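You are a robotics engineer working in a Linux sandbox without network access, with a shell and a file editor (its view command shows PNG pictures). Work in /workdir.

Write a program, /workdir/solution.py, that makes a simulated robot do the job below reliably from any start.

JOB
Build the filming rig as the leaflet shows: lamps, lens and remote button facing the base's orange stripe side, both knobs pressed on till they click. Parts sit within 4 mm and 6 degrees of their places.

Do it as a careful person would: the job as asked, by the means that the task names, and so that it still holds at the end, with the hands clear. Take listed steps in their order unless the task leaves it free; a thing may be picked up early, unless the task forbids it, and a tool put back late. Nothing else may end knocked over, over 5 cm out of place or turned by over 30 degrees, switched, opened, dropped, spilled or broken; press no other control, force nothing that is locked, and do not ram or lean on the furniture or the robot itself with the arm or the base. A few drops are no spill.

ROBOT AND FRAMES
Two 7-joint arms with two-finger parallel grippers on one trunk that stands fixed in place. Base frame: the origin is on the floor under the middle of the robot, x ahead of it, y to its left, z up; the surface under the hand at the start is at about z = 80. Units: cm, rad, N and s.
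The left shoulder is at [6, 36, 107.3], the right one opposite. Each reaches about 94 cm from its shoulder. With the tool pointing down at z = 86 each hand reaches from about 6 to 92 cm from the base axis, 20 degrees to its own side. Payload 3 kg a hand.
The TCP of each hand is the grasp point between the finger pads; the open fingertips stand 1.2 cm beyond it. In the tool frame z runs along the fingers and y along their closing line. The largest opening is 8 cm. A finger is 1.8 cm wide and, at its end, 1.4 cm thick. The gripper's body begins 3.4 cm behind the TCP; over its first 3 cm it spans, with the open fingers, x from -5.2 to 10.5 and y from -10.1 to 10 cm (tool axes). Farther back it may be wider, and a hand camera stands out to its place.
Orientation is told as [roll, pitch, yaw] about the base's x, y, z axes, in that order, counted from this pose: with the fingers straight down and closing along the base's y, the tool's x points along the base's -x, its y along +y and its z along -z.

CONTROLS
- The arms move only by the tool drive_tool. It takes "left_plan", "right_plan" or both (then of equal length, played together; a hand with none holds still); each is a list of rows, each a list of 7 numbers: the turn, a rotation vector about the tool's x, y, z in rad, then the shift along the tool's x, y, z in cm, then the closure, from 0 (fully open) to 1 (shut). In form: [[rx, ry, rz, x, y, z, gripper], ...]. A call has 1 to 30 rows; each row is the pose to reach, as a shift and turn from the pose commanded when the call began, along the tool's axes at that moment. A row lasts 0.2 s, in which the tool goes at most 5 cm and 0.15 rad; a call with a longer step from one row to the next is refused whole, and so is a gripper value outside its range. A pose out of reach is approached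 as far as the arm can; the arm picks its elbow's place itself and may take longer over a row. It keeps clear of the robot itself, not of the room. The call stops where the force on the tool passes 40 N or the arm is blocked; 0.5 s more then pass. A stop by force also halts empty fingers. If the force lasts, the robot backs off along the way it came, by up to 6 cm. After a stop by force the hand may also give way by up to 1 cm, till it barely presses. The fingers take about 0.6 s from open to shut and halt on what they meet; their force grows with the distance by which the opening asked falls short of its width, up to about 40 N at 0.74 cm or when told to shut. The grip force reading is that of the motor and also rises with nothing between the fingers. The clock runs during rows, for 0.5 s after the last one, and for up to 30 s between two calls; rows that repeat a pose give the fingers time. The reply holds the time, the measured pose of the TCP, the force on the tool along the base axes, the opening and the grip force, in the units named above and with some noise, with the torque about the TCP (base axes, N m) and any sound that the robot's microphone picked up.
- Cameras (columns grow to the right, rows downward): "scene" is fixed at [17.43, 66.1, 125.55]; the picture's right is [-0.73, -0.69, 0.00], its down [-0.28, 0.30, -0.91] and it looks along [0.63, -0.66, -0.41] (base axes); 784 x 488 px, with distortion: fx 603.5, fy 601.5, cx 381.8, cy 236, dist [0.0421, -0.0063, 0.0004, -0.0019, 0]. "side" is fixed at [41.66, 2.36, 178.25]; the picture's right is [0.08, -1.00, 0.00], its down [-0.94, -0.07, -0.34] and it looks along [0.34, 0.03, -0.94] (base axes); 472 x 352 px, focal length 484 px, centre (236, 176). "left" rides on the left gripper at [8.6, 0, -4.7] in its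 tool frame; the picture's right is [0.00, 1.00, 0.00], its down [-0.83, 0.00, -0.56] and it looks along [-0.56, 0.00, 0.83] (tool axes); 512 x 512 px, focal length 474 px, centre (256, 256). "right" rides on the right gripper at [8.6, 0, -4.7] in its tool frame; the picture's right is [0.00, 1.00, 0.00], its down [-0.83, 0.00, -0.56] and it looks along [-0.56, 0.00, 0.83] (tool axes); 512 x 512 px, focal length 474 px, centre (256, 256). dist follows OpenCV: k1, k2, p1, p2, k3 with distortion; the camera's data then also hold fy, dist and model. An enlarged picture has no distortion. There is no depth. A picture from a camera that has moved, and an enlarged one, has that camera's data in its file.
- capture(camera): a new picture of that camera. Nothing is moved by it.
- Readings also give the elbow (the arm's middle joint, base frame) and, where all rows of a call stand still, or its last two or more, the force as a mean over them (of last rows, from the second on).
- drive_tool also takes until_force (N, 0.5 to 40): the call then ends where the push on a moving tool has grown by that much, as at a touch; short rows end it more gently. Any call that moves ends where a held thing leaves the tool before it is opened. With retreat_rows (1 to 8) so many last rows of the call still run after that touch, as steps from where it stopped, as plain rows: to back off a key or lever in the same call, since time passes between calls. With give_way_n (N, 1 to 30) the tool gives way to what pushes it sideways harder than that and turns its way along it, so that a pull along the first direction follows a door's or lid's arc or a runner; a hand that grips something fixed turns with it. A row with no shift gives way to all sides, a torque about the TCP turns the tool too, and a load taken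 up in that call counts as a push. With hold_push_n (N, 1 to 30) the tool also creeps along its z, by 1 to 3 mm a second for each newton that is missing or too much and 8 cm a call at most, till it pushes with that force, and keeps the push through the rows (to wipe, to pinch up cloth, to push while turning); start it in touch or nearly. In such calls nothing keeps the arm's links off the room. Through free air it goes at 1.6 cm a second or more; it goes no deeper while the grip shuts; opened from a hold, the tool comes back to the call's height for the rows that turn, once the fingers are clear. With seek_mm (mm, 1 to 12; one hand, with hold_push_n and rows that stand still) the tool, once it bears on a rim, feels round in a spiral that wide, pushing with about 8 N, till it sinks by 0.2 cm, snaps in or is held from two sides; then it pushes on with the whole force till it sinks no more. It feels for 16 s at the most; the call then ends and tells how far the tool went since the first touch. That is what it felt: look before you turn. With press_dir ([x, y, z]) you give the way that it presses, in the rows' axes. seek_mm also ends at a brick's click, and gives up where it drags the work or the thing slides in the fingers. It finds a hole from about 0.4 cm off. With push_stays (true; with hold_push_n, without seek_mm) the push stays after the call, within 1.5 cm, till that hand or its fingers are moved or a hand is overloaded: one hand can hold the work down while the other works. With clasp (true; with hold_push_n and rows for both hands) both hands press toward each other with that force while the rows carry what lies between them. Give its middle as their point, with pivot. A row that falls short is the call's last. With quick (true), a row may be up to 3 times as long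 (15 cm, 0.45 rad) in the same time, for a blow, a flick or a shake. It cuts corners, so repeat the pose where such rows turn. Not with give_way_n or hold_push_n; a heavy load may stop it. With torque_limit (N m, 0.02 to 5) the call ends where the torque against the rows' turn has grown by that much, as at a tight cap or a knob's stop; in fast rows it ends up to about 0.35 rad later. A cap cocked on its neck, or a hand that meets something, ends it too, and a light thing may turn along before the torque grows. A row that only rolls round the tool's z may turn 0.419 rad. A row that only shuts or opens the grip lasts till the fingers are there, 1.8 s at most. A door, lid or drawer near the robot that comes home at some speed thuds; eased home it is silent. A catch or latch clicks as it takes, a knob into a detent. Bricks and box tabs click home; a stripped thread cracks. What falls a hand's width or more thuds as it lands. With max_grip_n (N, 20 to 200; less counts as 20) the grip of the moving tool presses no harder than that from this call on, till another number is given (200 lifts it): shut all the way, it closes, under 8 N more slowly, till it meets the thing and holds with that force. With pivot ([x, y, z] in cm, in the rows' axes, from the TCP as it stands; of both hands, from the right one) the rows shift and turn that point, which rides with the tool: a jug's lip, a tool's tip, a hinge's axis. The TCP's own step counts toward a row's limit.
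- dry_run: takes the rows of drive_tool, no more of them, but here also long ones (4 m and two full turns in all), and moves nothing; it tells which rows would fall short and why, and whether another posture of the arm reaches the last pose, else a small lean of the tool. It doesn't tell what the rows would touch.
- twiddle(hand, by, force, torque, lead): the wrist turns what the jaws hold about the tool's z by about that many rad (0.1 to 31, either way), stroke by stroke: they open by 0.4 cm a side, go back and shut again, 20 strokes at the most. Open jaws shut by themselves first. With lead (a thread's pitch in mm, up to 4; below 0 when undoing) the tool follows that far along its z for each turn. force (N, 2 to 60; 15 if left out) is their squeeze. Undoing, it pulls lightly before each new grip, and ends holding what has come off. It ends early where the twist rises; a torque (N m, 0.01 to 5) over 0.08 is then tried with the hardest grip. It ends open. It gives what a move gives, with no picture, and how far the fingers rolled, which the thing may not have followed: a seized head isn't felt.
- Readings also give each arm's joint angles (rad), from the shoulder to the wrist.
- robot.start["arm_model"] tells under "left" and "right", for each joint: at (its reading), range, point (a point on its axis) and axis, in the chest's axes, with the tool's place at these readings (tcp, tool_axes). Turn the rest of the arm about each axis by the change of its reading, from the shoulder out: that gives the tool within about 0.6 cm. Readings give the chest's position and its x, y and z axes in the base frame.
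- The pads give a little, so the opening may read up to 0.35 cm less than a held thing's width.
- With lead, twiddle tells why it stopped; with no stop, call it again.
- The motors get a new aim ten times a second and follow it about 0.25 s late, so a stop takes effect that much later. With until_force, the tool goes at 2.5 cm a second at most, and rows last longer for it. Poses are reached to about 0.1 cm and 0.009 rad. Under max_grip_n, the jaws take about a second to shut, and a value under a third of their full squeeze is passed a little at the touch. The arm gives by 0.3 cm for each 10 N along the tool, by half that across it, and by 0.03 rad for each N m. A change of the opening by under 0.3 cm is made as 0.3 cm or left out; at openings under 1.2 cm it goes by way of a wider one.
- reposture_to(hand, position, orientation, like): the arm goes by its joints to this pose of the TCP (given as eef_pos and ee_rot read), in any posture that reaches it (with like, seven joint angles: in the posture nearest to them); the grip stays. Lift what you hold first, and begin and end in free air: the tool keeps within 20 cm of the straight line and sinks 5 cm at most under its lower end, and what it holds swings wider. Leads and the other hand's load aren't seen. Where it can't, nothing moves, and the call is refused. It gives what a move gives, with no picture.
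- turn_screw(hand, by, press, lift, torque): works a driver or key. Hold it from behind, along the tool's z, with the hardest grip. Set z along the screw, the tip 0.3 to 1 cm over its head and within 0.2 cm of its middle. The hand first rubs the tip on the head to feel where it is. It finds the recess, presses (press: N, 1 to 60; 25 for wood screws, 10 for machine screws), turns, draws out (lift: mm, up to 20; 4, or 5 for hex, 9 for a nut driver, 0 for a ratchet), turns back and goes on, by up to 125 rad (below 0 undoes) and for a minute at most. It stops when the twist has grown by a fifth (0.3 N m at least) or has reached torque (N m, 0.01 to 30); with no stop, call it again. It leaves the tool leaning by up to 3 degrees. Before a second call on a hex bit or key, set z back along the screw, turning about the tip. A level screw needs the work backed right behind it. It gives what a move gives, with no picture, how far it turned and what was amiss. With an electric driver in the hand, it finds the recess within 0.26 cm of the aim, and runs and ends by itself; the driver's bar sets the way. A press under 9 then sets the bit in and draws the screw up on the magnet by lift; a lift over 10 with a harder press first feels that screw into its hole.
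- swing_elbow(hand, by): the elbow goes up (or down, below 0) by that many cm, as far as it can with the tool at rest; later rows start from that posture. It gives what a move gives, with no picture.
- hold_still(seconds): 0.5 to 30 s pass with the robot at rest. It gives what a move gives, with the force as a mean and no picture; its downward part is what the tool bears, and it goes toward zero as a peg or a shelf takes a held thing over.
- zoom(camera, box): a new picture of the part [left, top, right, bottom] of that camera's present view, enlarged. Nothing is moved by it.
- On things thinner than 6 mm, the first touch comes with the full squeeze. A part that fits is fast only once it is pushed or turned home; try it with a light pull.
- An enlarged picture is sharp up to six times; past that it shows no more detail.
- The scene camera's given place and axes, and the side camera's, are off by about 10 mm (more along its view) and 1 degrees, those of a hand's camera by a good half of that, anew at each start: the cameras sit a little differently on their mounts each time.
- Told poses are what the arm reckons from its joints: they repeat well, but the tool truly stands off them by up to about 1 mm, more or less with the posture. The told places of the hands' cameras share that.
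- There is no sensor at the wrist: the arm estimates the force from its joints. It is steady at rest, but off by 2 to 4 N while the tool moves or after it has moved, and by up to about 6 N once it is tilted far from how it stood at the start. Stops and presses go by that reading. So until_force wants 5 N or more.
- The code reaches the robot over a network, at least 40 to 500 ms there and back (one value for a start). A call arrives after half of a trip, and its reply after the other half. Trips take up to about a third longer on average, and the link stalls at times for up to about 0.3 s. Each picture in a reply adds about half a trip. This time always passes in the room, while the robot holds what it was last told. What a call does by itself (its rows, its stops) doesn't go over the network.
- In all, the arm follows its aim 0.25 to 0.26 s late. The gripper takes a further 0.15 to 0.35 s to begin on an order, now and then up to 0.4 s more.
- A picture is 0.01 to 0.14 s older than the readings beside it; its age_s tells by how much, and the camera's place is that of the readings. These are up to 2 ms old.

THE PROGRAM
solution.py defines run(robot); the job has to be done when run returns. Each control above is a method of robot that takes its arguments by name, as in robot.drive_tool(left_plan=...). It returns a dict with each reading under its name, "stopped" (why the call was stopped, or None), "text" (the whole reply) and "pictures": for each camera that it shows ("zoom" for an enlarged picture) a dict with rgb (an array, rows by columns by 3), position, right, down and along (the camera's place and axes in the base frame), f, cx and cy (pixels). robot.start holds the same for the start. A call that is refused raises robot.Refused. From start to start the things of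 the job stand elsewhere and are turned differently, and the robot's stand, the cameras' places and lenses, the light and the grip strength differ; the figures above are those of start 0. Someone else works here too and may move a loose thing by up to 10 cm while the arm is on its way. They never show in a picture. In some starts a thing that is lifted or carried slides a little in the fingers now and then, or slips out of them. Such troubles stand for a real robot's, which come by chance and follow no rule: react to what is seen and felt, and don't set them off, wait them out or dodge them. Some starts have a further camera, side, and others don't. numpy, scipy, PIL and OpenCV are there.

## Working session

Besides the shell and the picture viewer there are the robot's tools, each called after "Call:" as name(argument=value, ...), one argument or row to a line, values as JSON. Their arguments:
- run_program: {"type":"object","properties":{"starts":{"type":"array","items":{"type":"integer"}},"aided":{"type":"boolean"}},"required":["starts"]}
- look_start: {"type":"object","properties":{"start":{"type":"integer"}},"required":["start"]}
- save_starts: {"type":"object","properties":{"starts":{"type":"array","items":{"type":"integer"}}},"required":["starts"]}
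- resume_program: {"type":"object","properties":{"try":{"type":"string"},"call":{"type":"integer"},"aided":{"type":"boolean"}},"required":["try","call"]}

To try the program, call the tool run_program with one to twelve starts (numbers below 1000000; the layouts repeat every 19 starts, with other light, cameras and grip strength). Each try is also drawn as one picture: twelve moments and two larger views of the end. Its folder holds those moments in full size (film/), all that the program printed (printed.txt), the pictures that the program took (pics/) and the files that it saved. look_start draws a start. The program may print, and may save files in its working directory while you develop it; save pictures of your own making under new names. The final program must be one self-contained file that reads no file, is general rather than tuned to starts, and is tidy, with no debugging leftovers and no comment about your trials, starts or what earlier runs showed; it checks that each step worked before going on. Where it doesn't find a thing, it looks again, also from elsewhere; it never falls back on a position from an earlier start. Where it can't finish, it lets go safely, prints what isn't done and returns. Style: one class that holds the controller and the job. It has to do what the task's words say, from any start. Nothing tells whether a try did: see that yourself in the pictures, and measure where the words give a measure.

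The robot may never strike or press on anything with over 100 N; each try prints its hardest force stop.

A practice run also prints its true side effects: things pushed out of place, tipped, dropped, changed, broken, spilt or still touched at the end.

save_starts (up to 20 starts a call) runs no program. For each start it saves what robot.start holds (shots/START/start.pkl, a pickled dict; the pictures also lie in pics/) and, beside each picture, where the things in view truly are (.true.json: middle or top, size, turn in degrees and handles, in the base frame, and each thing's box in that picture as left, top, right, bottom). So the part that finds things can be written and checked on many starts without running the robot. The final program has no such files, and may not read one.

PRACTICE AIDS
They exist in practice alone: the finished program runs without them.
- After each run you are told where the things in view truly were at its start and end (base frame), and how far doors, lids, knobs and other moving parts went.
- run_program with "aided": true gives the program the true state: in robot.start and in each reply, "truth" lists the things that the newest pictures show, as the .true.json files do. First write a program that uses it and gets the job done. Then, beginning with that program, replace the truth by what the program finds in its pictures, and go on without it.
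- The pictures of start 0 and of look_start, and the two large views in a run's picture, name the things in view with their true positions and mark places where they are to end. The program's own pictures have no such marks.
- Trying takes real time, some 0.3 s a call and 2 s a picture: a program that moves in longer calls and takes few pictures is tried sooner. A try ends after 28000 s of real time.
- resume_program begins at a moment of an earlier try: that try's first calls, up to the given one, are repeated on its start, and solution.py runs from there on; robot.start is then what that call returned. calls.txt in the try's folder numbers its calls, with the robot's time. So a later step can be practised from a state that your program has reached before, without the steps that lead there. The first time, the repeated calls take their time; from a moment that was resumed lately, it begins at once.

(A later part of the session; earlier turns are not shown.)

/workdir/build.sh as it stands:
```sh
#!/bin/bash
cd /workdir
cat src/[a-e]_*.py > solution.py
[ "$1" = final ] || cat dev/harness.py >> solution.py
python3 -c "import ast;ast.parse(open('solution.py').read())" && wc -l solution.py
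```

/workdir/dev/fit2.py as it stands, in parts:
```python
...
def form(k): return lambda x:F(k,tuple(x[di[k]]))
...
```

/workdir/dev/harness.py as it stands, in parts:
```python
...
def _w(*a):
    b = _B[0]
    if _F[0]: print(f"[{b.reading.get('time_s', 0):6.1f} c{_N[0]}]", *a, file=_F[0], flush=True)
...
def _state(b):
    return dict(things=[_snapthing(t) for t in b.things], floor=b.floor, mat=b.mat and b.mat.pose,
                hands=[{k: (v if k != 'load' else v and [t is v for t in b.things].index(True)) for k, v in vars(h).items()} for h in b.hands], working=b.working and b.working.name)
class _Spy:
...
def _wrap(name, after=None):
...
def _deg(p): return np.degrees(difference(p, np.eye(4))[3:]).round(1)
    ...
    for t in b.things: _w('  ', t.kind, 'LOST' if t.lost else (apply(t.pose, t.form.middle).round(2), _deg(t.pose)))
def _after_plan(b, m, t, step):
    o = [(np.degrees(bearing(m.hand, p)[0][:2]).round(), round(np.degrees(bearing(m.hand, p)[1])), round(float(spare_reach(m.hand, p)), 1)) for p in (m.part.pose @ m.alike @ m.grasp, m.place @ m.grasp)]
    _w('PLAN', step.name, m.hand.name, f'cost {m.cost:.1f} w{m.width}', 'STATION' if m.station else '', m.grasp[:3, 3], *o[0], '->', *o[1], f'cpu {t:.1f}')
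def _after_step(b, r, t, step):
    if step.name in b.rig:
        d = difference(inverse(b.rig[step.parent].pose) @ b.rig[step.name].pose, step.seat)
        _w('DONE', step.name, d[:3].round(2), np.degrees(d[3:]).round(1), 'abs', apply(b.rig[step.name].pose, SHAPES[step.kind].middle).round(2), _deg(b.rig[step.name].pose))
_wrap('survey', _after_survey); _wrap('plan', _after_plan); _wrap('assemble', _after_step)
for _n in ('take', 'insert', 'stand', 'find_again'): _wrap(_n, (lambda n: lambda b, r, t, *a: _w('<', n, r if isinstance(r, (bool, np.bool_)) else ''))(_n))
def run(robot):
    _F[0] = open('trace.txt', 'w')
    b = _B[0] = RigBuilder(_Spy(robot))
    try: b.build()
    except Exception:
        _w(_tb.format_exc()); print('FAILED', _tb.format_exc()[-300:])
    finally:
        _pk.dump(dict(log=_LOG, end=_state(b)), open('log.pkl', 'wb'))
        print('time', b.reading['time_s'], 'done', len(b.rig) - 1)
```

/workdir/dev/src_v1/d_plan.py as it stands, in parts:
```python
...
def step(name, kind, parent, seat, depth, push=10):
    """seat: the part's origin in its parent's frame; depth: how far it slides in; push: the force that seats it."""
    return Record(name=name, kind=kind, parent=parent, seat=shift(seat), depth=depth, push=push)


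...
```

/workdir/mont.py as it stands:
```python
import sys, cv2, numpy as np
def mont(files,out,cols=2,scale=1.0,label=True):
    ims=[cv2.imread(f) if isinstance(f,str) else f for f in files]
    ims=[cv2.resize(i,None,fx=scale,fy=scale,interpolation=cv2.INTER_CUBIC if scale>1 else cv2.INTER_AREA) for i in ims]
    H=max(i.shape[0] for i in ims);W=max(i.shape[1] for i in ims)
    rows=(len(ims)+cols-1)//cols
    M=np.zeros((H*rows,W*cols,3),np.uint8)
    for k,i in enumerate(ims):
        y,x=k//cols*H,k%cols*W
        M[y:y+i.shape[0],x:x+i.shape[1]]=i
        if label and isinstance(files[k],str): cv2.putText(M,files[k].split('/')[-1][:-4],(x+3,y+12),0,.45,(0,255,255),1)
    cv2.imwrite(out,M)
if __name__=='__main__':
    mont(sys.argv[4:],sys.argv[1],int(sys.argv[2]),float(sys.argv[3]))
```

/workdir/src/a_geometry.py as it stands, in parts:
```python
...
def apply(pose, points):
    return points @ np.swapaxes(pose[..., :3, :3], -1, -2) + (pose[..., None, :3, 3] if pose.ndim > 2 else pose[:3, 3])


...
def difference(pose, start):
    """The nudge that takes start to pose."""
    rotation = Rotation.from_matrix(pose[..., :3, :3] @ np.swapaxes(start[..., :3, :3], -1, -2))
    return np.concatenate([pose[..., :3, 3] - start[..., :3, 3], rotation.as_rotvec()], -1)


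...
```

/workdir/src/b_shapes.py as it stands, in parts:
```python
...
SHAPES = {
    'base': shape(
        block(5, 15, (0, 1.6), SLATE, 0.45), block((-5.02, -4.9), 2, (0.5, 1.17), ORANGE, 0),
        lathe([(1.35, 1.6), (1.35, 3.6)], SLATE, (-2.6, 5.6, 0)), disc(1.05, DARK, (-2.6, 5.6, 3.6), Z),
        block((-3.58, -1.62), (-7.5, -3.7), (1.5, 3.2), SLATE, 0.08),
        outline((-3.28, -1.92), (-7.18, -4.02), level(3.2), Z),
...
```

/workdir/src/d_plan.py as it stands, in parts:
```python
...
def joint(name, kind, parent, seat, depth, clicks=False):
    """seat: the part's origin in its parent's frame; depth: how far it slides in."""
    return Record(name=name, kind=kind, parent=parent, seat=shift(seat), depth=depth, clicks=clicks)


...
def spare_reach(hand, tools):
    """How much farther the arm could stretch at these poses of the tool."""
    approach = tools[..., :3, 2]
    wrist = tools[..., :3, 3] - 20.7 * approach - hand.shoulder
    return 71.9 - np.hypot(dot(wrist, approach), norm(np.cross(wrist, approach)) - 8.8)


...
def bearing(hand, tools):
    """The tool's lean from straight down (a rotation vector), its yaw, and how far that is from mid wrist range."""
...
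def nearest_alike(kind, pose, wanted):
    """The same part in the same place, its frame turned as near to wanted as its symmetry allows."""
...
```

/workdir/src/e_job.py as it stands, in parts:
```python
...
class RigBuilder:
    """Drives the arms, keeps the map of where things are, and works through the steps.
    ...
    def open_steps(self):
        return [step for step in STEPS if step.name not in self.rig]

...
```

```bash
cd /workdir; cat src/c_vision.py
```

```text
# ---------------------------------------------------------------- vision

RANDOM = np.random.default_rng(0)
OUTLOOKS = unit(RANDOM.standard_normal((300, 3)))
RESTS = turn(np.pi / 2 * np.array([0 * X, X, -X, Y, -Y, 2 * X]))
UPRIGHT, FLAT, ASKEW = RESTS[:1], RESTS[[0, 0, *range(6)]], frame(Rotation.random(500, 0).as_matrix())
DRIFT = doubt(0.04, 0.002)


def picture_from(data):
    """Prepares a picture: its gradient less the soft shading, the distance to edges by direction, and its colours."""
    soft = cv2.GaussianBlur(data['rgb'].astype(np.float32), (0, 0), 0.8)
    unruled = np.sqrt(np.minimum(cv2.morphologyEx(soft, cv2.MORPH_CLOSE, np.ones((5, 5))), 1.13 * soft) + 20)
    slope = np.array([cv2.Sobel(unruled, cv2.CV_32F, *order, scale=2.75) for order in ((1, 0), (0, 1))])
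    shading = np.array([cv2.GaussianBlur(g, (0, 0), 4) for g in slope])
    gx, gy = slope * np.clip(1 - (slope * shading).sum(0) / ((slope ** 2).sum(0) + 1e-6), 0, 1)
    size = np.hypot(gx, gy)
    grain = float(np.median(size.max(2)))
    dx, dy = (np.take_along_axis(g, size.argmax(2)[..., None], 2)[..., 0] for g in (gx, gy))
    ridges = cv2.Canny(*(np.int16(100 * g) for g in (dx, dy)), 300 * grain + 70, 450 * grain + 100, L2gradient=True)
    heading = np.arctan2(dx, -dy) * 8 / np.pi
    distance = [cv2.distanceTransform(np.uint8((ridges == 0) | (np.abs((heading - k + 4) % 8 - 4) > 1.1)),
                                      cv2.DIST_L2, 3) for k in range(8)]
    red, green, blue = np.log(soft + 8).transpose(2, 0, 1)
    hue = np.array([red - green, blue - green, np.log(soft.max(2) / 100 + 0.08)])
    leeway = np.float32([0.05, 0.07, 0.2])[:, None, None]
    colours = [1 / (1 + (((hue - np.clip(hue, bounds[::2], bounds[1::2])) / leeway) ** 2).sum(0))
               for bounds in np.float32(COLOUR_RANGES)[..., None, None]]
    framed = np.pad(np.ones(np.subtract(ridges.shape, 8), bool), 4)
    return Record(gx=gx, gy=gy, grain=grain, bold=np.uint8(size.max(2) > 9), distance=np.array(distance),
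                  colours=np.array(colours), glare=0.7 * (soft.max(2) > 215), framed=framed, free=framed, fingers=[],
                  lens=np.array([[data['f'], 0, data['cx'] - 0.5], [0, data['f'], data['cy'] - 0.5], Z]), f=data['f'])


def project(picture, points):
    """Pixels and depths of points in the robot's frame."""
    rays = apply(inverse(picture.camera), points) @ picture.lens.T
    depth = np.maximum(rays[:, 2], 0.1)
    return rays[:, :2] / depth[:, None], depth


def cell(picture, column, row):
    """The index of a pixel in the flattened picture; what lies outside lands on the border, out of the frame."""
    height, width = picture.free.shape
    return np.int32(np.clip(row + 0.5, 0, height - 1)) * width + np.int32(np.clip(column + 0.5, 0, width - 1))


def shown(picture, points, others=()):
    """Which points does the picture show, given the other things that may stand in between?"""
    clear = picture.framed.take(cell(picture, *project(picture, points)[0].T))
    eye, target = picture.camera[:3, 3], points.mean(0) if len(points) else 0 * X
    for other in (*picture.fingers, *others):
        local = inverse(other.pose)
        aside = norm(np.cross(apply(other.pose, other.form.middle) - eye, unit(target - eye)))
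        if clear.any() and aside < norm(other.form.half) + norm(points - target).max():
            clear[clear] = ~hidden(apply(local, points[clear]), apply(local, eye), other.form.solids).any(1)
    return clear


def steps_across(picture, points, tangents, reach):
    """Looks across edge samples, within reach, for the strongest steps in brightness or colour.

    Gives how each sample's offset grows as it is moved, the pixels to a cm, and the steps' offsets and strengths.
    """
    pixels, depth = project(picture, points)
    along = unit(project(picture, points + 0.01 * tangents)[0] - pixels)
    normal, scale = along[:, ::-1] * [1, -1], picture.f / depth
    span = int(np.clip(reach * np.median(scale), 3, 40)) + 1
    grid = pixels[:, None] + np.arange(-span, span + 1)[:, None] * normal[:, None]
    grids = [np.float32(grid + k * along[:, None]) for k in (-1.5, 0, 1.5)]
    gx, gy = (sum(cv2.remap(g, at, None, cv2.INTER_LINEAR) for at in grids) / 3 for g in (picture.gx, picture.gy))
    nx, ny = normal.T[:, :, None, None]
    step, aslant = norm(gx * nx + gy * ny), norm(gx * ny - gy * nx)
    before, middle, after = step[:, :-2], step[:, 1:-1], step[:, 2:]
    peak = np.maximum(middle - 2 * aslant[:, 1:-1] - 1.5 * picture.grain, 0) * (middle > before) * (middle >= after)
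    offset = np.arange(1 - span, span) + 0.5 * (before - after) / np.minimum(before - 2 * middle + after, -1e-6)
    best = np.argsort(-peak, 1)[:, :5]
    peak, offset = np.take_along_axis(peak, best, 1), np.take_along_axis(offset, best, 1)
    push = np.c_[normal, dot(normal, picture.lens[:2, 2] - pixels) / picture.f] @ picture.camera[:3, :3].T
    return push, scale, np.where(peak > 0, offset, 0) / scale[:, None], peak / (peak + 2)


def fit(picture, form, pose, belief, others=(), reaches=(0.15, 0.08, 0.05)):
    """Draws a pose onto the picture's edges, held by the belief's pose and covariance. None if too little shows.

    A seventh unknown lets the form swell a little, so that its apparent size isn't trusted beyond its known size.
    """
    stiffness = np.diag(np.r_[np.zeros(6), (norm(form.half) / 0.02) ** 2])
    stiffness[:6, :6] = np.linalg.inv(belief.cov)
    for reach in reaches:
        rows = edges_seen(form, apply(inverse(pose), picture.camera[:3, 3]))
        whole, rows = rows[:, 6].sum(), rows[shown(picture, apply(pose, rows[:, :3]), others)]
        if len(rows) < 10:
            return None
        arm, tangents, outward = np.array([rows[:, :3], rows[:, 3:6], rows[:, :3] - form.middle]) @ pose[:3, :3].T
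        push, scale, offsets, strengths = steps_across(picture, arm + pose[:3, 3], tangents, 1.5 * reach)
        slopes = np.c_[push, np.cross(arm, push), dot(outward, push)]
        strain, change = np.r_[difference(pose, belief.pose), 0], np.zeros(7)
        for tightness in (1, 0.85, 0.7, 0.6, 0.5):
            width = np.maximum(reach * tightness, 1.4 / scale)[:, None]
            votes = strengths / (1 + (2 * (offsets - (slopes @ change)[:, None]) / width) ** 2) ** 2
            best = np.arange(len(rows)), votes.argmax(1)
            weights = votes[best] * rows[:, 6] / (0.03 ** 2 + (0.7 / scale) ** 2)
            information = slopes.T @ (slopes * weights[:, None]) + stiffness
            change = np.linalg.solve(information, slopes.T @ (weights * offsets[best]) - stiffness @ strain)
        pose = nudge(pose, change)
    misses = (offsets - (slopes @ change)[:, None]) / np.maximum(0.06, 1.3 / scale)[:, None]
    edge = np.average((np.minimum(2 * strengths, 1) / (1 + misses ** 4)).max(1), weights=rows[:, 6])
    quality, strain = edge * colour_match(picture, form, pose, others), difference(pose, belief.pose)
    return Record(form=form, pose=pose, cov=np.linalg.inv(information)[:6, :6], share=rows[:, 6].sum() / whole,
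                  quality=quality,
                  evidence=rows[:, 6].sum() * (quality - 0.3) - 0.3 * strain @ stiffness[:6, :6] @ strain)


def colour_match(picture, form, pose, others):
    """How well the faces in view have their colours, from 0.1 to 1; small marks weigh more than their area."""
    skin = skin_seen(form, apply(inverse(pose), picture.camera[:3, 3]))
    skin = skin[shown(picture, apply(pose, skin[:, :3]), others)]
    colours, cells = np.int32(skin[:, 3]), cell(picture, *project(picture, apply(pose, skin[:, :3]))[0].T)
    weights = skin[:, 4] / (np.bincount(colours, skin[:, 4])[colours] + 3) ** 0.3
    matched = np.maximum(picture.colours.take(colours * picture.free.size + cells), picture.glare.take(cells)) @ weights
    return 0.1 + 0.9 * (matched + 0.2) / (weights.sum() + 0.4)


def aspects(form):
    """For each outlook: 40 edge points, the same a little along their edges, and 20 skin points; and their colours."""
    def thinned(rows, count):
        total = np.cumsum(rows[:, -1]) / rows[:, -1].sum()
        return rows[np.searchsorted(total, (np.arange(count) + 0.5) / count)]

    if form.aspects is None:
        eyes = form.middle + 30 * OUTLOOKS
        edges = np.array([thinned(edges_seen(form, eye), 40) for eye in eyes])
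        skin = np.array([thinned(skin_seen(form, eye), 20) for eye in eyes])
        points = np.concatenate([edges[..., :3], edges[..., :3] + 0.05 * edges[..., 3:6], skin[..., :3]], 1)
        form.aspects = np.float32(np.insert(points, 3, 1, 2).transpose(0, 2, 1).copy()), np.int32(skin[..., 3])
    return form.aspects


def likeness(picture, form, poses, slack):
    """A quick score, from 0 to 1, of how well each pose matches the picture to within slack (cm)."""
    if len(poses) > 1000:
        return np.concatenate([likeness(picture, form, half, slack) for half in np.array_split(poses, 2)])
    points, colours = aspects(form)
    relative = inverse(picture.camera) @ poses
    outlook = (np.float32(inverse(relative)[:, :3, 3] - form.middle) @ np.float32(OUTLOOKS.T)).argmax(1)
    column, row, depth = (np.float32(picture.lens @ relative[:, :3]) @ points[outlook]).transpose(1, 0, 2)
    depth = np.maximum(depth, 1)
    column, row = column / depth, row / depth
    cells = cell(picture, column, row)
    free = picture.free.take(cells)
    heading = np.int32(np.arctan2(row[:, 40:80] - row[:, :40], column[:, 40:80] - column[:, :40]) * 8 / np.pi + 8.5) & 7
    miss = picture.distance.take(heading * picture.free.size + cells[:, :40]) / (1 + slack * picture.f / depth[:, :40])
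    colour = picture.colours.take(colours[outlook] * picture.free.size + cells[:, 80:])
    return (np.where(free[:, :40], 1 / (1 + miss * miss), 0.35).mean(1)
            * (0.2 + 0.8 * np.where(free[:, 80:], colour, 0.5).mean(1)))


def distinct(form, poses, scores, count, gap):
    """The best poses, none within gap of a better one."""
    marks, scores, chosen = apply(poses, form.middle + np.diag(form.half)), np.array(scores), []
    while len(chosen) < count and scores.max() > 0:
        chosen.append(scores.argmax())
        scores[norm(marks - marks[chosen[-1]]).max(1) < gap] = 0
    return poses[chosen]


def home_in(pictures, form, poses, step, count):
    """Climbs from the likeliest poses by random nudges of covariance step. Returns the distinct tops, best first."""
    poses = distinct(form, poses, sum(likeness(p, form, poses, 0.25) for p in pictures), count, 0.4)
    for size, slack in ((1, 0.2), (0.7, 0.14), (0.45, 0.1), (0.25, 0.05)):
        changes = size * RANDOM.standard_normal((len(poses), 70, 6)) @ np.linalg.cholesky(step).T
        changes[:, 0] = 0
        trials = nudge(poses[:, None], changes)
        scores = sum(likeness(p, form, trials.reshape(-1, 4, 4), slack) for p in pictures).reshape(len(poses), -1)
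        poses = trials[np.arange(len(poses)), scores.argmax(1)]
    return distinct(form, poses, scores.max(1), count, 0.15)


def observe(picture, form, belief, others=()):
    """The best fit of a form near where it is believed to be, or None if too little of that place shows."""
    first = fit(picture, form, belief.pose, belief, others, (0.3, 0.15, 0.08, 0.05))
    if first is None:
        return None
    poses = nudge(belief.pose, 1.3 * RANDOM.standard_normal((1500, 6)) @ np.linalg.cholesky(belief.cov).T)
    fits = [fit(picture, form, pose, belief, others) for pose in home_in([picture], form, poses, belief.cov / 6, 8)[:3]]
    return max(filter(None, [first, *fits]), key=lambda found: found.evidence)


def inside(thing, points, margin=0.0):
    local = apply(inverse(thing.pose), points)[..., None, :] - thing.form.solids[:, :3]
    return (np.abs(local) < thing.form.solids[:, 3:] + margin).all(-1).any(-1)


def resting(form, picture, pixels, floor, rests):
    """Poses of the form in one of the rests on the floor (z), randomly turned, with its middle on these pixels."""
    count = len(pixels)
    rays = np.c_[pixels, np.ones(count)] @ (picture.camera[:3, :3] @ np.linalg.inv(picture.lens)).T
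    rest = rests[RANDOM.integers(len(rests), size=count)]
    drop = floor + np.abs(rest[:, 2, :3]) @ form.half - picture.camera[2, 3]
    middles = picture.camera[:3, 3] + rays * (drop / np.minimum(rays[:, 2], -0.2))[:, None]
    return shift(middles) @ turn(np.outer(RANDOM.uniform(0, 2 * np.pi, count), Z)) @ rest @ shift(-form.middle)


def silhouette(picture, pose, solids):
    """Which pixels do these boxes cover?"""
    mask = np.zeros(picture.free.shape, np.uint8)
    for solid in solids:
        pixels, depth = project(picture, apply(pose, solid[:3] + solid[3:] * CORNERS))
        if depth.min() > 1:
            cv2.fillConvexPoly(mask, cv2.convexHull(np.int32(pixels + 0.5)), 1)
    return mask > 0


def unexplained(picture, others):
    """The picture with its colours faded where it shows a part that is already known."""
    known = np.zeros_like(picture.free)
    for other in others:
        if other.form.half.max() < 8:
            known |= silhouette(picture, other.pose, other.form.solids)
    return Record(**{**vars(picture), 'colours': picture.colours * np.float32(1 - 0.7 * known)})


def leads(picture, form, floor, rests, allowed):
    """The few spots where a picture is most like the form, among those with its colour and near a bold edge."""
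    colour = np.bincount(np.int32(form.skin[:, 6])).argmax()
    reach = int(2.5 * np.median(form.half) * picture.f / (picture.camera[2, 3] - floor)) + 10
    likely = cv2.dilate(np.uint8(cv2.blur(picture.colours[colour], (5, 5)) > 0.5), np.ones((9, 9)))
    pixels = np.argwhere(likely * cv2.dilate(picture.bold, np.ones((reach, reach))) * picture.free)[:, ::-1]
    pixels = pixels[RANDOM.integers(max(len(pixels), 1), size=min(16000, 8 * len(pixels)))]
    poses = resting(form, picture, pixels, floor, rests)
    middles = poses[:, :3] @ np.r_[form.middle, 1]
    poses, middles = poses[allowed(middles)], middles[allowed(middles)]
    scores, seeds = likeness(picture, form, poses, 0.3), []
    while len(seeds) < 16 and scores.max(initial=0) > 0.2:
        seeds.append(scores.argmax())
        scores *= np.where(norm(middles - middles[seeds[-1]]) < 2, 0.85, 1)
        scores[seeds] = 0
    if not seeds:
        return []
    poses = home_in([picture], form, poses[seeds], stride(form), 16)
    return [Record(middle=apply(pose, form.middle), score=score, picture=picture)
            for pose, score in zip(poses, likeness(picture, form, poses, 0.1))]


def stride(form):
    return doubt((0.3, 0.3, 0.2), (0.05, 0.05, 0.35 / norm(form.half[:2])), -form.middle)


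def confirm(pictures, form, pose, others):
    """Refines a guess through all pictures, and sums up how well those that ought to show it bear it out."""
    place = Record(form=form, pose=pose, cov=doubt(0.25, 0.06, -form.middle), evidence=0, quality=0)
    shares = 0.2
    for picture in pictures:
        found = fit(picture, form, place.pose, place, others, (0.25, 0.12, 0.06))
        if found and found.share > 0.2:
            place.evidence += found.evidence
            place.quality += (found.quality - place.quality) * found.share / (shares + found.share)
            shares += found.share
            if found.quality > 0.35:
                place.pose, place.cov = found.pose, found.cov + DRIFT
    return place


def best_way_round(pictures, form, poses, others):
    """The best of these poses, or of its half turns about the form's main solid, which may look much alike."""
    def best_of(guesses):
        return max((confirm(pictures, form, pose, others) for pose in guesses), key=lambda place: place.evidence)

    flips = shift(form.solids[0, :3]) @ turn(np.pi * np.array([0 * X, X, Y, Z])) @ shift(-form.solids[0, :3])
    return best_of(best_of(poses).pose @ flips)


def search(pictures, form, floor, others, rests, allowed=lambda middles: middles[:, 0] > 0):
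    """Places where the pictures may show the form, best first, leaving aside the other things."""
    pictures = [unexplained(picture, others) for picture in pictures]
    spots = sorted((spot for p in pictures for spot in leads(p, form, floor, rests, allowed)), key=lambda s: -s.score)
    tried, places = [], []
    for spot in spots:
        if len(places) < 6 and spot.score > 0.65 * spots[0].score and all(norm(spot.middle - t) > 1.2 for t in tried):
            pixel, depth = project(spot.picture, spot.middle[None])
            pixels = pixel + RANDOM.standard_normal((4000, 2)) * max(0.6, form.half.max() / 8) * spot.picture.f / depth
            views = [p for p in pictures if p.free.take(cell(p, *project(p, spot.middle[None])[0].T))]
            poses = resting(form, spot.picture, pixels, floor, rests)
            poses = home_in(views or [spot.picture], form, poses, stride(form), 16)
            places.append(best_way_round(pictures, form, poses[:2], others))
            tried += [spot.middle, apply(places[-1].pose, form.middle)]
    return sorted(places, key=lambda place: -place.evidence)
```

```bash
cd /workdir; cat src/d_plan.py; cat dev/off.py dev/simplan.py
```

```text
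# ---------------------------------------------------------------- the parts' handling and the leaflet's steps

def handling(turns, *grips, racked=False, either_end=False, squeeze=None):
    """turns: in how many yaws the part is the same. A grip is (closing axis, width, offsets across, heights)."""
    return Record(turns=turns, grips=grips, racked=racked, either_end=either_end, squeeze=squeeze)


ROUND = 12
FILTER = handling(2, (X, 0.3, (0, 0.8, -0.8), (7.9, 7.5)), (Y, 2.4, (0, 0.3, -0.3, 1.13, -1.13), (7.2, 7.5, 6.8)),
                  racked=True)
PARTS = {
    'battery': handling(2, (Y, 3.8, (0.35, -0.35, 0.7, -0.7), (4.3, 4.6)), (X, 1.6, (0,), (4.2,))),
    'knob': handling(ROUND, (Y, 1.8, (0, 0.62, -0.62), (1.45, 1.7, 0.9))),
    'windshield': handling(ROUND, (Y, 3.4, (0,), (2.3,)), squeeze=0.4),
    'blue filter': FILTER,
    'orange filter': FILTER,
    'lamp': handling(1, (Y, 5.6, (0,), (5,)), (X, 2.6, (0, 1.2, -1.2), (5, 5.8))),
    'cradle': handling(2, (Y, 6.2, (0,), (3, 3.4, 3.8)), (X, 3.6, (0, 1.5, -1.5), (3, 3.4, 3.8))),
    'camera': handling(1, (Y, 5.38, (0, 0.3, -0.3), (3.4,)), (X, 2.78, (-1.55,), (3.7,))),
    'long post': handling(4, (Y, 1.58, (0, 0.7, -0.7), (9.3,)), racked=True, either_end=True),
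    'short post': handling(4, (Y, 1.58, (0, 0.7, -0.7), (5.9, 6.6)), racked=True, either_end=True),
    'remote': handling(1, (Y, 3, (0, 0.88, -0.88), (4.2,)), racked=True),
    'microphone': handling(ROUND, (Y, 1.8, (0, 0.62, -0.62), (5.9,)), racked=True),
}


def joint(name, kind, parent, seat, depth, clicks=False):
    """seat: the part's origin in its parent's frame; depth: how far it slides in."""
    return Record(name=name, kind=kind, parent=parent, seat=shift(seat), depth=depth, clicks=clicks)


STEPS = [
    joint('microphone', 'microphone', 'base', (-2.6, 5.6, 1.6), 2),
    joint('remote', 'remote', 'base', (-2.6, -5.6, 1.6), 1.6),
    joint('windshield', 'windshield', 'microphone', (0, 0, 4.5), 2.8),
    joint('right post', 'long post', 'base', (1.8, -11, 1.6), 2.4),
    joint('short post', 'short post', 'base', (1.8, 0, 1.6), 2.4),
    joint('left post', 'long post', 'base', (1.8, 11, 1.6), 2.4),
    joint('cradle', 'cradle', 'short post', (0, 0, 5.2), 1.8),
    joint('camera', 'camera', 'cradle', (0, 0, 2.27), 1.23),
    joint('right lamp', 'lamp', 'right post', (0, 0, 8.8), 2.2),
    joint('left lamp', 'lamp', 'left post', (0, 0, 8.8), 2.2),
    joint('right battery', 'battery', 'right lamp', (2.165, 0, 0.4), 2.4),
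    joint('left battery', 'battery', 'left lamp', (2.165, 0, 0.4), 2.4),
    joint('orange filter', 'orange filter', 'left lamp', (-1.53, 0, 0.38), 5.8),
    joint('blue filter', 'blue filter', 'right lamp', (-1.53, 0, 0.38), 5.8),
    joint('right knob', 'knob', 'right lamp', (0.1, 0, 6.2), 0.8, clicks=True),
    joint('left knob', 'knob', 'left lamp', (0.1, 0, 6.2), 0.8, clicks=True),
]


# ---------------------------------------------------------------- reach and clearance

DOWN = frame(np.diag([-1, 1, -1]))
LEANS = np.radians([0, 7, 15, 24, 34, 45, 56, 66, 78, 90, 112, 124, 135, 146, 180])
LEANS = np.r_[LEANS, -LEANS[1:-1]]


def surroundings(mat):
    """The table under the mat, the leaflet that leans behind it, and the wall."""
    return [Record(form=boxes(spans), pose=mat @ pose) for pose, spans in (
        (np.eye(4), (80, 120, (-9, -0.5))), (shift(17 * X) @ turn(0.4 * Y), ((0, 9), 28, (0, 32))),
        (shift(27 * X), ((0, 9), 120, (0, 90))))]


def clearance(poses, form, things, enough=2.5):
    """For each pose of a form, its least gap to the things, up to enough; not above 0 where they collide."""
    def near(offsets, spans):
        return np.nonzero((np.abs(offsets) - spans).max(-1) < enough)

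    gaps, rotations, mine = np.full(len(poses), enough), poses[:, :3, :3], form.solids
    centres, spans = apply(poses, mine[:, :3]), mine[:, 3:] @ np.abs(rotations).transpose(0, 2, 1)
    for thing in things:
        theirs, their_axes = thing.form.solids, thing.pose[:3, :3]
        which, box = near(centres - apply(thing.pose, thing.form.middle), spans + np.abs(their_axes) @ thing.form.half)
        offsets = apply(inverse(thing.pose), centres[which, box])[:, None] - theirs[:, :3]
        own = rotations[which].transpose(0, 2, 1) @ their_axes
        pair, other = near(offsets, mine[box, None, 3:] @ np.abs(own) + theirs[:, 3:])
        own = own[pair]
        axes = np.concatenate([own, 0 * own + np.eye(3), *(unit(np.cross(own, axis)) for axis in (X, Y, Z))], 1)
        apart = (np.abs(axes @ offsets[pair, other, :, None]) - np.abs(axes) @ theirs[other, 3:, None]
                 - np.abs(axes @ own.transpose(0, 2, 1)) @ mine[box[pair], 3:, None])
        np.minimum.at(gaps, which[pair], apart.max((1, 2), initial=-9))
    return gaps


def spare_reach(hand, tools):
    """How much farther the arm could stretch at these poses of the tool."""
    approach = tools[..., :3, 2]
    wrist = tools[..., :3, 3] - 20.7 * approach - hand.shoulder
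    return 71.9 - np.hypot(dot(wrist, approach), norm(np.cross(wrist, approach)) - 8.8)


def within_reach(hand, tools, spare=0.8):
    """The poses, drawn toward the shoulder as far as is needed."""
    for _ in range(3):
        inward = unit((hand.shoulder - tools[..., :3, 3]) * [1, 1, 0])
        tools = shift(inward * np.maximum(spare - spare_reach(hand, tools), 0)[..., None]) @ tools
    return tools


def bearing(hand, tools):
    """The tool's lean from straight down (a rotation vector), its yaw, and how far that is from mid wrist range."""
    approach, outward = tools[..., :3, 2], tools[..., :3, 3] - 20.7 * tools[..., :3, 2] - hand.shoulder
    lean = unit(np.cross(-Z, approach)) * np.arccos(np.clip(-approach[..., 2:], -1, 1))
    upright = turn(-lean) @ tools
    middle = np.arctan2(outward[..., 1], outward[..., 0]) - hand.side * np.pi / 4
    wound = (np.arctan2(-upright[..., 1, 0], -upright[..., 0, 0]) - middle + np.pi) % (2 * np.pi) - np.pi
    return lean, middle + wound, wound


def path(hand, stops, pace=4.6, spin=0.125):
    """Poses from the first stop through the others, pace and spin apart at most, keeping the wrist in its range."""
    lean, yaw, _ = bearing(hand, np.array(stops))
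    knots = np.c_[np.array(stops)[:, :3, 3], lean, yaw]
    legs = np.diff(knots, axis=0)
    turns = np.hypot(norm(legs[:, 3:6]), legs[:, 6]) + norm(legs[:, 3:6]) * np.minimum(np.abs(legs[:, 6]), 0.3)
    counts = np.ceil(np.maximum(norm(legs[:, :3]) / pace, turns / spin) + 1e-6).astype(int)
    rows = np.concatenate([np.linspace(a, b, n + 1)[1:] for a, b, n in zip(knots, knots[1:], counts)])
    return shift(rows[:, :3]) @ turn(rows[:, 3:6]) @ turn(np.outer(rows[:, 6], Z)) @ DOWN


def raised(pose, height):
    return shift(np.multiply.outer(height, Z)) @ pose


def symmetries(kind):
    yaws = turn(np.outer(np.arange(PARTS[kind].turns) * 2 * np.pi / PARTS[kind].turns, Z))
    middle = SHAPES[kind].middle
    over = shift(middle) @ turn(np.pi * X) @ shift(-middle)
    return np.r_[yaws, over @ yaws] if PARTS[kind].either_end else yaws


def nearest_alike(kind, pose, wanted):
    """The same part in the same place, its frame turned as near to wanted as its symmetry allows."""
    if PARTS[kind].turns == ROUND:
        across = inverse(pose) @ wanted
        return pose @ turn(Z * np.arctan2(across[1, 0] - across[0, 1], across[0, 0] + across[1, 1]))
    alike = pose @ symmetries(kind)
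    return alike[norm(difference(alike, wanted)[:, 3:]).argmin()]


def grasps(kind):
    """The ways to hold a part: for each grip its width, and the tool's poses in the part's frame with their costs."""
    part, ways = Record(form=SHAPES[kind], pose=np.eye(4)), []
    for rank, (axis, width, offsets, heights) in enumerate(PARTS[kind].grips):
        poses, costs = [], []
        for offset, height, lean, closing in itertools.product(offsets, heights, LEANS, (axis, -axis)):
            level = height if abs(lean) < 1.6 else 2 * part.form.middle[2] - height
            poses.append(shift(offset * np.cross(axis, Z) + level * Z) @ turn(lean * axis)
                         @ frame(np.c_[np.cross(Z, closing), closing, -Z]))
            costs.append(0.4 * rank + 0.6 * abs(offset) + 0.6 * abs(height - heights[0]))
        poses = np.array(poses)
        pads = apply(poses, np.array([[x, 0, z] for x in (-0.5, 0, 0.5) for z in (-0.3, 0.2, 0.7, 1.1)]))
        bearing_on = inside(part, pads + (width / 2 - 0.1) * axis) & inside(part, pads - (width / 2 - 0.1) * axis)
        fits = (clearance(poses, hand_form(width + 0.4, width + 1), [part]) > 0.1) & (bearing_on.sum(1) > 1)
        ways.append(Record(width=width, poses=poses[fits], costs=(costs + 2 / (bearing_on.sum(1) + 0.1))[fits]))
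    return ways


def efforts(hands, places, way, wanted, obstacles, rise, lean_cost):
    """The cost, by hand, place and grasp, of holding a part there and of lifting it by rise; infinite if it can't.

    wanted tells, by hand and grasp, which are worth the reckoning.
    """
    chosen = wanted.any(0)
    tools = (places[:, None] @ way.poses[chosen]).reshape(-1, 4, 4)
    costs = np.zeros((len(hands), len(tools)))
    for cost, hand, worth in zip(costs, hands, np.tile(wanted[:, chosen], len(places))):
        spare = np.minimum(spare_reach(hand, tools), spare_reach(hand, raised(tools, rise)))
        lean, _, wound = bearing(hand, tools)
        cost += (lean_cost * dot(lean, lean) + 0.7 * np.exp(np.minimum(1 - spare, 5)) + (wound / 2.3) ** 8
                 + 0.1 * np.abs(wound - hand.side * np.pi / 4))
        cost[(spare < 0.4) | (norm(lean) > 1.65) | (np.abs(wound) > 2.7) | ~worth] = np.inf
    gaps = np.isfinite(costs).any(0) * 1.5
    for swept in (tools, tools @ shift(-2 * Z), tools @ shift(-4.5 * Z), raised(tools, rise)):
        able = gaps > 0.11
        gaps[able] = np.minimum(gaps[able], clearance(swept[able], hand_form(way.width, way.width + 1.2), obstacles, 1.5))
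    totals = np.full((len(hands), len(places), len(chosen)), np.inf)
    costs += np.where(gaps > 0.11, 0.2 / np.maximum(gaps, 0.1), np.inf)
    totals[..., chosen] = costs.reshape(len(hands), len(places), -1)
    return totals


"""offline helpers: rebuild the builder from a run's log"""
import pickle, glob, sys, types, os
sys.path.insert(0,'/workdir')
import numpy as np, cv2
np.set_printoptions(precision=3, suppress=True, linewidth=200)
G = {}
exec(''.join(open(f).read() for f in sorted(glob.glob('/workdir/src/[a-e]_*.py'))), G)
globals().update({k: v for k, v in G.items() if not k.startswith('__')})
from mont import mont
def rundir(r):
    return r if os.path.isdir(r) else sorted(glob.glob(f'/workdir/runs/*{r}'))[-1]
def load(r): return pickle.load(open(rundir(r) + '/log.pkl', 'rb'))
def builder(state):
    b = RigBuilder.__new__(RigBuilder)
    b.floor = state['floor']; b.failed_moves = []; b.mirages = []; b.rig = {}; b.things = []
    for t in state['things']:
        st = next((s for s in STEPS if s.name == t['step']), None)
        b.things.append(Record(kind=t['kind'], form=SHAPES[t['kind']], pose=t['pose'], cov=t['cov'], lost=t['lost'], step=st))
        if st: b.rig[st.name] = b.things[-1]
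        if t['kind'] == 'base': b.rig['base'] = b.things[-1]
    b.racks = [t for t in b.things if t.kind.endswith('rack')]
    b.hands = [Record(**h) for h in state['hands']]
    for h in b.hands: h.load = b.things[h.load] if isinstance(h.load, int) and h.load is not None and h.load is not False else None
    if state['mat'] is not None:
        b.mat = Record(form=SHAPES['mat'], pose=state['mat'], lost=False)
        b.room = [b.mat, *surroundings(b.mat.pose)]
    b.working = b.hands[0]
    return b
def pic(e, hands=None):
    d = dict(e['data']); d['rgb'] = cv2.imdecode(d['jpg'], 1)
    p = picture_from(d); p.rgb = d['rgb']
    h = Record(**next(h for h in (hands or e['state']['hands']) if h['name'] == e['cam']))
    p.hand, p.opening = h, e['width']
    p.tool = RigBuilder.camera_pose(d) @ inverse(h.mount); p.camera = p.tool @ h.eye
    return RigBuilder.located(p)
def draw(p, items, z=2, others=()):
    im = cv2.resize(p.rgb[..., ::-1].copy(), None, fx=z, fy=z, interpolation=cv2.INTER_CUBIC)
    for form, pose, col in items:
        rows = edges_seen(form, apply(inverse(pose), p.camera[:3, 3]))
        pts = apply(pose, rows[:, :3]); pts = pts[shown(p, pts, others)] if len(pts) else pts
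        for u, v in project(p, pts)[0] if len(pts) else []:
            cv2.circle(im, (int(((u + .5) * z - .5) * 16), int(((v + .5) * z - .5) * 16)), 14, col, -1, cv2.LINE_AA, 4)
    return im
def show(r, idx, out, z=1.5, cols=2, crop=None, marks=True):
    L = load(r); ims = []
    for i in idx:
        e = L['log'][i]; p = pic(e, L['end']['hands']); items = []
        for f in e['fits'] if marks else []:
            if f['pose'] is not None and f['kind'] in SHAPES: items.append((SHAPES[f['kind']], f['pose'], (255, 0, 255) if f['q'] > .45 else (255, 0, 0)))
        im = draw(p, items, z)
        if crop: im = im[int(crop[1] * z):int(crop[3] * z), int(crop[0] * z):int(crop[2] * z)].copy()
        cv2.putText(im, str(i), (5, 20), 0, .7, (255, 255, 0), 2); ims.append(im)
    mont(ims, out, cols, 1)
if __name__ == '__main__':
    a = sys.argv
    show(a[1], [int(x) for x in a[2].split()], a[3], float(a[4]) if len(a) > 4 else 1.5, int(a[5]) if len(a) > 5 else 2, [int(x) for x in a[6].split()] if len(a) > 6 and a[6] else None, len(a) <= 7)
"""plans the whole job offline for a layout, from nominal places"""
import sys; sys.path.insert(0,'/workdir/dev')
from off import *
import json
ST=load('008_start3')['end']
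NAMES={'rig base':'base','lamp head':'lamp','battery pack':'battery','camera cradle':'cradle','pocket camera':'camera','stick microphone':'microphone','microphone windshield':'windshield','shutter remote':'remote','lamp knob':'knob'}
def nominal(base):
    b=builder(ST); B=shift([*base,80.5]); b.things=[]; b.rig={}; b.floor=80.5
    def add(k,p): b.things.append(Record(kind=k,form=SHAPES[k],pose=B@shift(p),cov=doubt(.05,.005),lost=False,step=None)); return b.things[-1]
    b.rig['base']=add('base',(0,0,0)); b.racks=[add('narrow rack',(-1,20.5,0)),add('wide rack',(-2,-21.5,0))]
    for k,p in [('long post',(-10,20.5,.4)),('long post',(2,20.5,.4)),('short post',(-4,20.5,.4)),('microphone',(8,20.5,.4)),('lamp',(-10,29,0)),('lamp',(0,29,0)),('cradle',(9.5,31,0)),('knob',(-10,36,0)),('knob',(-4,36,0)),('battery',(-10.5,-30,0)),('battery',(-10.5,-36,0)),('camera',(-2,-33,0)),('windshield',(6.5,-33,0)),('remote',(-8.5,-21.5,.4)),('blue filter',(-2,-21.5,.4)),('orange filter',(4.5,-21.5,.4))]: add(k,p)
    b.mat=Record(form=SHAPES['mat'],pose=B@shift([-.8,0,0]),lost=False); b.room=[b.mat,*surroundings(b.mat.pose)]
    return b
import time
def go(b,steps=STEPS):
    for st in steps:
        for _ in range(4):
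            t0=time.process_time()
            moves=sorted((m for p in b.things if p.kind==st.kind and not p.step for m in b.options(p,st)),key=lambda m:m.cost)
            if not moves: print('  ',st.name,'NONE'); p=[p for p in b.things if p.kind==st.kind and not p.step][0]; p.pose=b.rig[st.parent].pose@st.seat; break
            m=moves[0]; p=m.part
            o=[(np.degrees(bearing(m.hand,t)[0][:2]).round(),round(np.degrees(bearing(m.hand,t)[1])),round(float(spare_reach(m.hand,t)),1), round(float(clearance(t[None],hand_form(m.width,m.width+1.2),b.known(p)+b.room)[0]),2)) for t in (p.pose@m.alike@m.grasp,m.place@m.grasp)]
            print(f'   {st.name:14s}',m.hand.name[0],f'{m.cost:4.1f} w{m.width}','' if m.joint is st else 'STATION '+(m.joint.name if m.joint else str(m.place[:3,3].round())),m.grasp[:3,3].round(2),*o[0],'->',*o[1],f'cpu {time.process_time()-t0:.1f}')
            p.pose=m.place
            if m.joint is st: break
        p.step=st; b.rig[st.name]=p; p.pose=b.rig[st.parent].pose@st.seat
if __name__=='__main__':
    for a in sys.argv[1:]:
        print(a); go(nominal([float(x) for x in a.split(',')]))
```

```bash
cd /workdir; python3 - <<'EOF'
s=open('dev/harness.py').read()
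a=s.index("def _after_plan"); 
new='''def _after_plan(b, m, t, step):
    o = [(np.degrees(bearing(m.hand, p)[0][:2]).round(), round(np.degrees(bearing(m.hand, p)[1])), round(float(spare_reach(m.hand, p)), 1)) for p in (m.part.pose @ m.alike @ m.grasp, m.place @ m.grasp)]
    _w('PLAN', step.name, m.hand.name, f'cost {m.cost:.1f} w{m.width}', '' if m.joint is step else 'STATION ' + (m.joint.name if m.joint else str(m.place[:3, 3].round())), m.grasp[:3, 3], *o[0], '->', *o[1], f'cpu {t:.1f}')
def _after_step(b, r, t, step):
    if step.name in b.rig:
        seat = b.rig[step.parent].pose @ step.seat
        d = difference(nearest_alike(step.kind, b.rig[step.name].pose, seat), seat)
        _w('DONE', step.name, d[:3].round(2), np.degrees(d[3:]).round(1), 'abs', apply(b.rig[step.name].pose, SHAPES[step.kind].middle).round(2), _deg(b.rig[step.name].pose))
def _after_find(b, r, t, part):
    _w('FOUND', part.kind, apply(part.pose, part.form.middle).round(2), _deg(part.pose), 'cpu', round(t))
def _after_inspect(b, r, t):
    _w('INSPECTED open', [s.name for s in b.open_steps()][:3], 'lost', [t.kind for t in b.things if t.lost])
_wrap('survey', _after_survey); _wrap('plan', _after_plan); _wrap('advance', _after_step); _wrap('find_again', _after_find); _wrap('inspect', _after_inspect)
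for _n in ('take', 'insert', 'stand', 'press_knob', 'recover', 'set_down'): _wrap(_n, (lambda n: lambda b, r, t, *a: _w('<', n, r if isinstance(r, (bool, np.bool_)) else ''))(_n))
_init = RigBuilder.__init__
def _newinit(self, robot):
    _B[0] = self; _init(self, _Spy(robot))
RigBuilder.__init__ = _newinit
_run = run
def run(robot):
    _F[0] = open('trace.txt', 'w')
    try: _run(robot)
    except Exception:
        _w(_tb.format_exc()); print('FAILED', _tb.format_exc()[-400:])
    finally:
        b = _B[0]
        _pk.dump(dict(log=_LOG, end=_state(b)), open('log.pkl', 'wb'))
        print('time', b.reading['time_s'], 'done', len(b.rig) - 1)
'''
open('dev/harness.py','w').write(s[:a]+new)
EOF
./build.sh; cat dev/vt.py; cat dev/t6.py; cat dev/lib.py; ls shots runs | head -60
```

```text
1470 solution.py
import sys,pickle,glob,time
sys.path.insert(0,'/workdir')
src=''.join(open(f).read() for f in sorted(glob.glob('/workdir/src/[a-c]_*.py')))
exec(compile(src,'src','exec'),globals())
from mont import mont
np.set_printoptions(precision=3,suppress=True,linewidth=170)
CAM0=frame(np.array([[0,1,0],[-.8258,0,-.564],[-.564,0,.8258]]).T,[8.55,0,-4.75])
STARTS=[0,26,37,44,74,88,99,116]
def load(s,run=6):
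    L=pickle.load(open(f'/workdir/runs/{run:03d}_start{s}/log.pkl','rb'));out=[]
    for d in L:
        p=picture_from(d);p.raw=d['rgb'];p.hand=d['cam'];p.opening=d['width'].get(p.hand)
        p.told=frame(np.c_[d['right'],d['down'],d['along']],d['position']);p.tool=p.told@inverse(CAM0);p.tool_r=d['tool'].get(p.hand)
        p.free[:3]=p.free[-3:]=False;p.free[:,:3]=p.free[:,-3:]=False
        out.append(p)
    return out,L[0].get('truth0')
def draw(p,items,z=1,others=()):
    im=cv2.resize(p.raw[...,::-1],None,fx=z,fy=z,interpolation=cv2.INTER_CUBIC).copy()
    for form,pose in items:
        r=edges_seen(form,apply(inverse(pose),p.camera[:3,3]));P=apply(pose,r[:,:3]);ok=shown(p,P,[o for o in others if o.pose is not pose])
        for u,w in zip(project(p,P[ok])[0],r[ok,6]): cv2.circle(im,tuple(((u+.5)*z*16-8).astype(int)),10,(0,255,0) if w>.6 else (255,0,255),-1,cv2.LINE_AA,4)
    return im
NAMES={'rig base':'base','lamp head':'lamp','battery pack':'battery','camera cradle':'cradle','pocket camera':'camera','stick microphone':'microphone','microphone windshield':'windshield','shutter remote':'remote','lamp knob':'knob'}
from vt import *
HE=pickle.load(open('he6.pkl','rb'))
ORDER=[('base',1),('narrow rack',1),('wide rack',1),('battery',2),('knob',2),('windshield',1),('blue filter',1),('orange filter',1),('lamp',2),('cradle',1),('camera',1),('long post',2),('short post',1),('remote',1),('microphone',1)]
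for s in map(int,sys.argv[1:]):
    P,tr=load(s);T=[(NAMES.get(t['name'],t['name']),np.array(t['centre'])) for t in tr];T0=time.time()
    B=T[0][1]-[0,0,2];T+=[('narrow rack',B+[-1,20.5,1]),('wide rack',B+[-2,-21.5,1]),('knob',B+[-4,36,.75])]
    for p in P:
        p.camera=p.tool@HE[s,p.hand]
        for so in fingertips(p.opening).solids:
            c=so[:3]+(so[3:]+[.1,.3,.3])*np.array(list(itertools.product((-1,1),repeat=3)));c=np.r_[c,c+[0,np.sign(so[1])*1.3,-2]]
            m=np.uint8(p.free);cv2.fillConvexPoly(m,cv2.convexHull(np.int32(project(p,apply(p.tool,c))[0])),0);p.free=m>0
    use=[P[i] for i in(0,1,4,5,6,9)];known=[];lim=np.inf
    for k,n in ORDER:
        t0=time.time();form=SHAPES[k]
        racked=k in('long post','short post','remote','microphone','blue filter','orange filter')
        ok=(lambda m:np.any([inside(r,np.c_[m[:,:2],0*m[:,2]+81.5]) for r in known[1:3]],0)) if racked else lambda m:(m[:,0]<lim)&(m[:,0]>30)
        pl=search(use,form,80.5+.4*racked,known,RESTS if k in('battery','knob','windshield') else RESTS[:1],ok);out=[];bad=False
        for c in pl:
            mid=apply(c.pose,form.middle)
            if any(inside(o,mid,.3) for o in known) or any(norm(mid-m)<1.5 for m,_ in out): continue
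            if len(out)<n: known.append(c)
            e=min([mid-t[1] for t in T if t[0]==k],key=norm)
            up=c.pose[2,2] if k not in('long post','short post','narrow rack','wide rack') else abs(c.pose[2,2])
            if len(out)<n and(norm(e)>.7 or up<.985 and k not in('battery','knob') or k=='remote' and c.pose[0,0]<0 or c.quality<.4): bad=True
            if len(out)==n and c.evidence>.5*known[-1].evidence: bad=True
            out.append((mid,f"{c.quality:.2f}/{c.evidence:.0f} e{e.round(2)} r{np.degrees(difference(c.pose,np.eye(4))[3:]).round()}" if len(out)<n else f"next {c.quality:.2f}/{c.evidence:.0f} {mid.round()}"))
            if len(out)>n: break
        if bad or len(out)<n: print(s,k,' | '.join(o[1] for o in out),f'{time.time()-t0:.1f}s')
        lim=known[0].pose[0,3]+14
    print(s,'time',round(time.time()-T0))
    mont([draw(p,[(t.form,t.pose) for t in known],1,known) for p in use],f'../v/det{s}.png',3,1)
import numpy as np, pickle, cv2
from scipy.spatial.transform import Rotation as Rot
R0=np.diag([-1.,1,-1])
def T(R=np.eye(3),p=(0,0,0)):
    M=np.eye(4);M[:3,:3]=R;M[:3,3]=p;return M
def rpy(r,p,y): return Rot.from_euler('xyz',[r,p,y],degrees=True).as_matrix()@R0
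def inv(M): return T(M[:3,:3].T,-M[:3,:3].T@M[:3,3])
CAM=T(np.array([[0,1,0],[-.8264,0,-.563],[-.563,0,.8264]]).T,[8.6,0,-4.7])
class Bot:
    def __init__(s,robot):
        s.r=robot;s.last=robot.start;s.grip={'left':0.,'right':0.};s.log=[]
    def pose(s,h):
        return T(Rot.from_euler('xyz',s.last[h+'_ee_rot']).as_matrix()@R0,s.last[h+'_eef_pos'])
    def rows(s,h,way,speed=4.5,turn=.14,grip=None):
        A=s.pose(h);Ai=inv(A);out=[];P=A
        g=s.grip[h] if grip is None else grip
        for B in way:
            rv=Rot.from_matrix(P[:3,:3].T@B[:3,:3]).as_rotvec()
            n=max(1,int(np.ceil(max(np.linalg.norm(B[:3,3]-P[:3,3])/speed,np.linalg.norm(rv)/turn))))
            for k in range(1,n+1):
                M=Ai@T(P[:3,:3]@Rot.from_rotvec(rv*k/n).as_matrix(),P[:3,3]+(B[:3,3]-P[:3,3])*k/n)
                out.append([*Rot.from_matrix(M[:3,:3]).as_rotvec(),*M[:3,3],g])
            P=B
        return [[float(v) for v in r] for r in out]
    def move(s,h,*way,speed=4.5,grip=None,verbose=False,**kw):
        if grip is not None: s.grip[h]=grip
        for B in way:
            while True:
                rows=s.rows(h,[B],speed)
                s.last=s.r.drive_tool(**{h+'_plan':rows[:30]},**kw)
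                if s.last['stopped'] or len(rows)<=30: break
            e=inv(B)@s.pose(h)
            print(h,'at',s.last[h+'_eef_pos'],'err',e[:3,3].round(2),Rot.from_matrix(e[:3,:3]).as_rotvec().round(3),'F',s.last[h+'_contact_force'],'w',s.last[h+'_grip_width'],s.last['stopped'],s.last.get('sound',''))
            if verbose: print(s.last['text'])
        return s.last
    def jaws(s,h,width,**kw):
        s.grip[h]=float(np.clip(1-width/8,0,1))
        s.last=s.r.drive_tool(**{h+'_plan':[[0,0,0,0,0,0,s.grip[h]]]},**kw)
        print(h,'jaws',width,s.last[h+'_grip_width'],s.last[h+'_gripper_force'],s.last['stopped'])
    def shot(s,cam,box=None,tag=''):
        r=s.r.capture(camera=cam) if box is None else s.r.zoom(camera=cam,box=[float(b) for b in box])
        p=dict(list(r['pictures'].values())[0]);p['cam']=cam;p['tag']=tag
        if 'left_eef_pos' in r: s.last=r
        p['tool']={h:s.pose(h) for h in('left','right')};p['width']={h:s.last[h+'_grip_width'] for h in('left','right')}
        p['q']={h:s.last[h+'_joint angles'] for h in('left','right')}
        p['truth']=r.get('truth')
        s.log.append(p);return p
    def zoom_at(s,h,pt,half,tag=''):
        C=s.pose(h)@CAM;v=inv(C)@np.r_[pt,1];u=256+474*v[:2]/v[2];r=min(474*half/v[2],255)
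        u=np.clip(u,r,512-r)
        return s.shot(h,[u[0]-r,u[1]-r,u[0]+r,u[1]+r],tag)
    def save(s): pickle.dump(s.log,open('log.pkl','wb'))
def view(pt,R,dist):
    """tool pose with orientation R whose camera looks at pt from dist"""
    C=R@CAM[:3,:3];c=np.array(pt)-C[:,2]*dist
    return T(R,c-R@CAM[:3,3])
runs:
002_start0
003_start3
004_start3
005_start3
006_start0
006_start116
006_start26
006_start37
006_start44
006_start74
006_start88
006_start99
007_start3
008_start14
008_start3
009_start13
009_start14
009_start3

shots:
0
1
10
11
12
13
14
15
16
17
18
2
3
4
5
6
7
8
9
```

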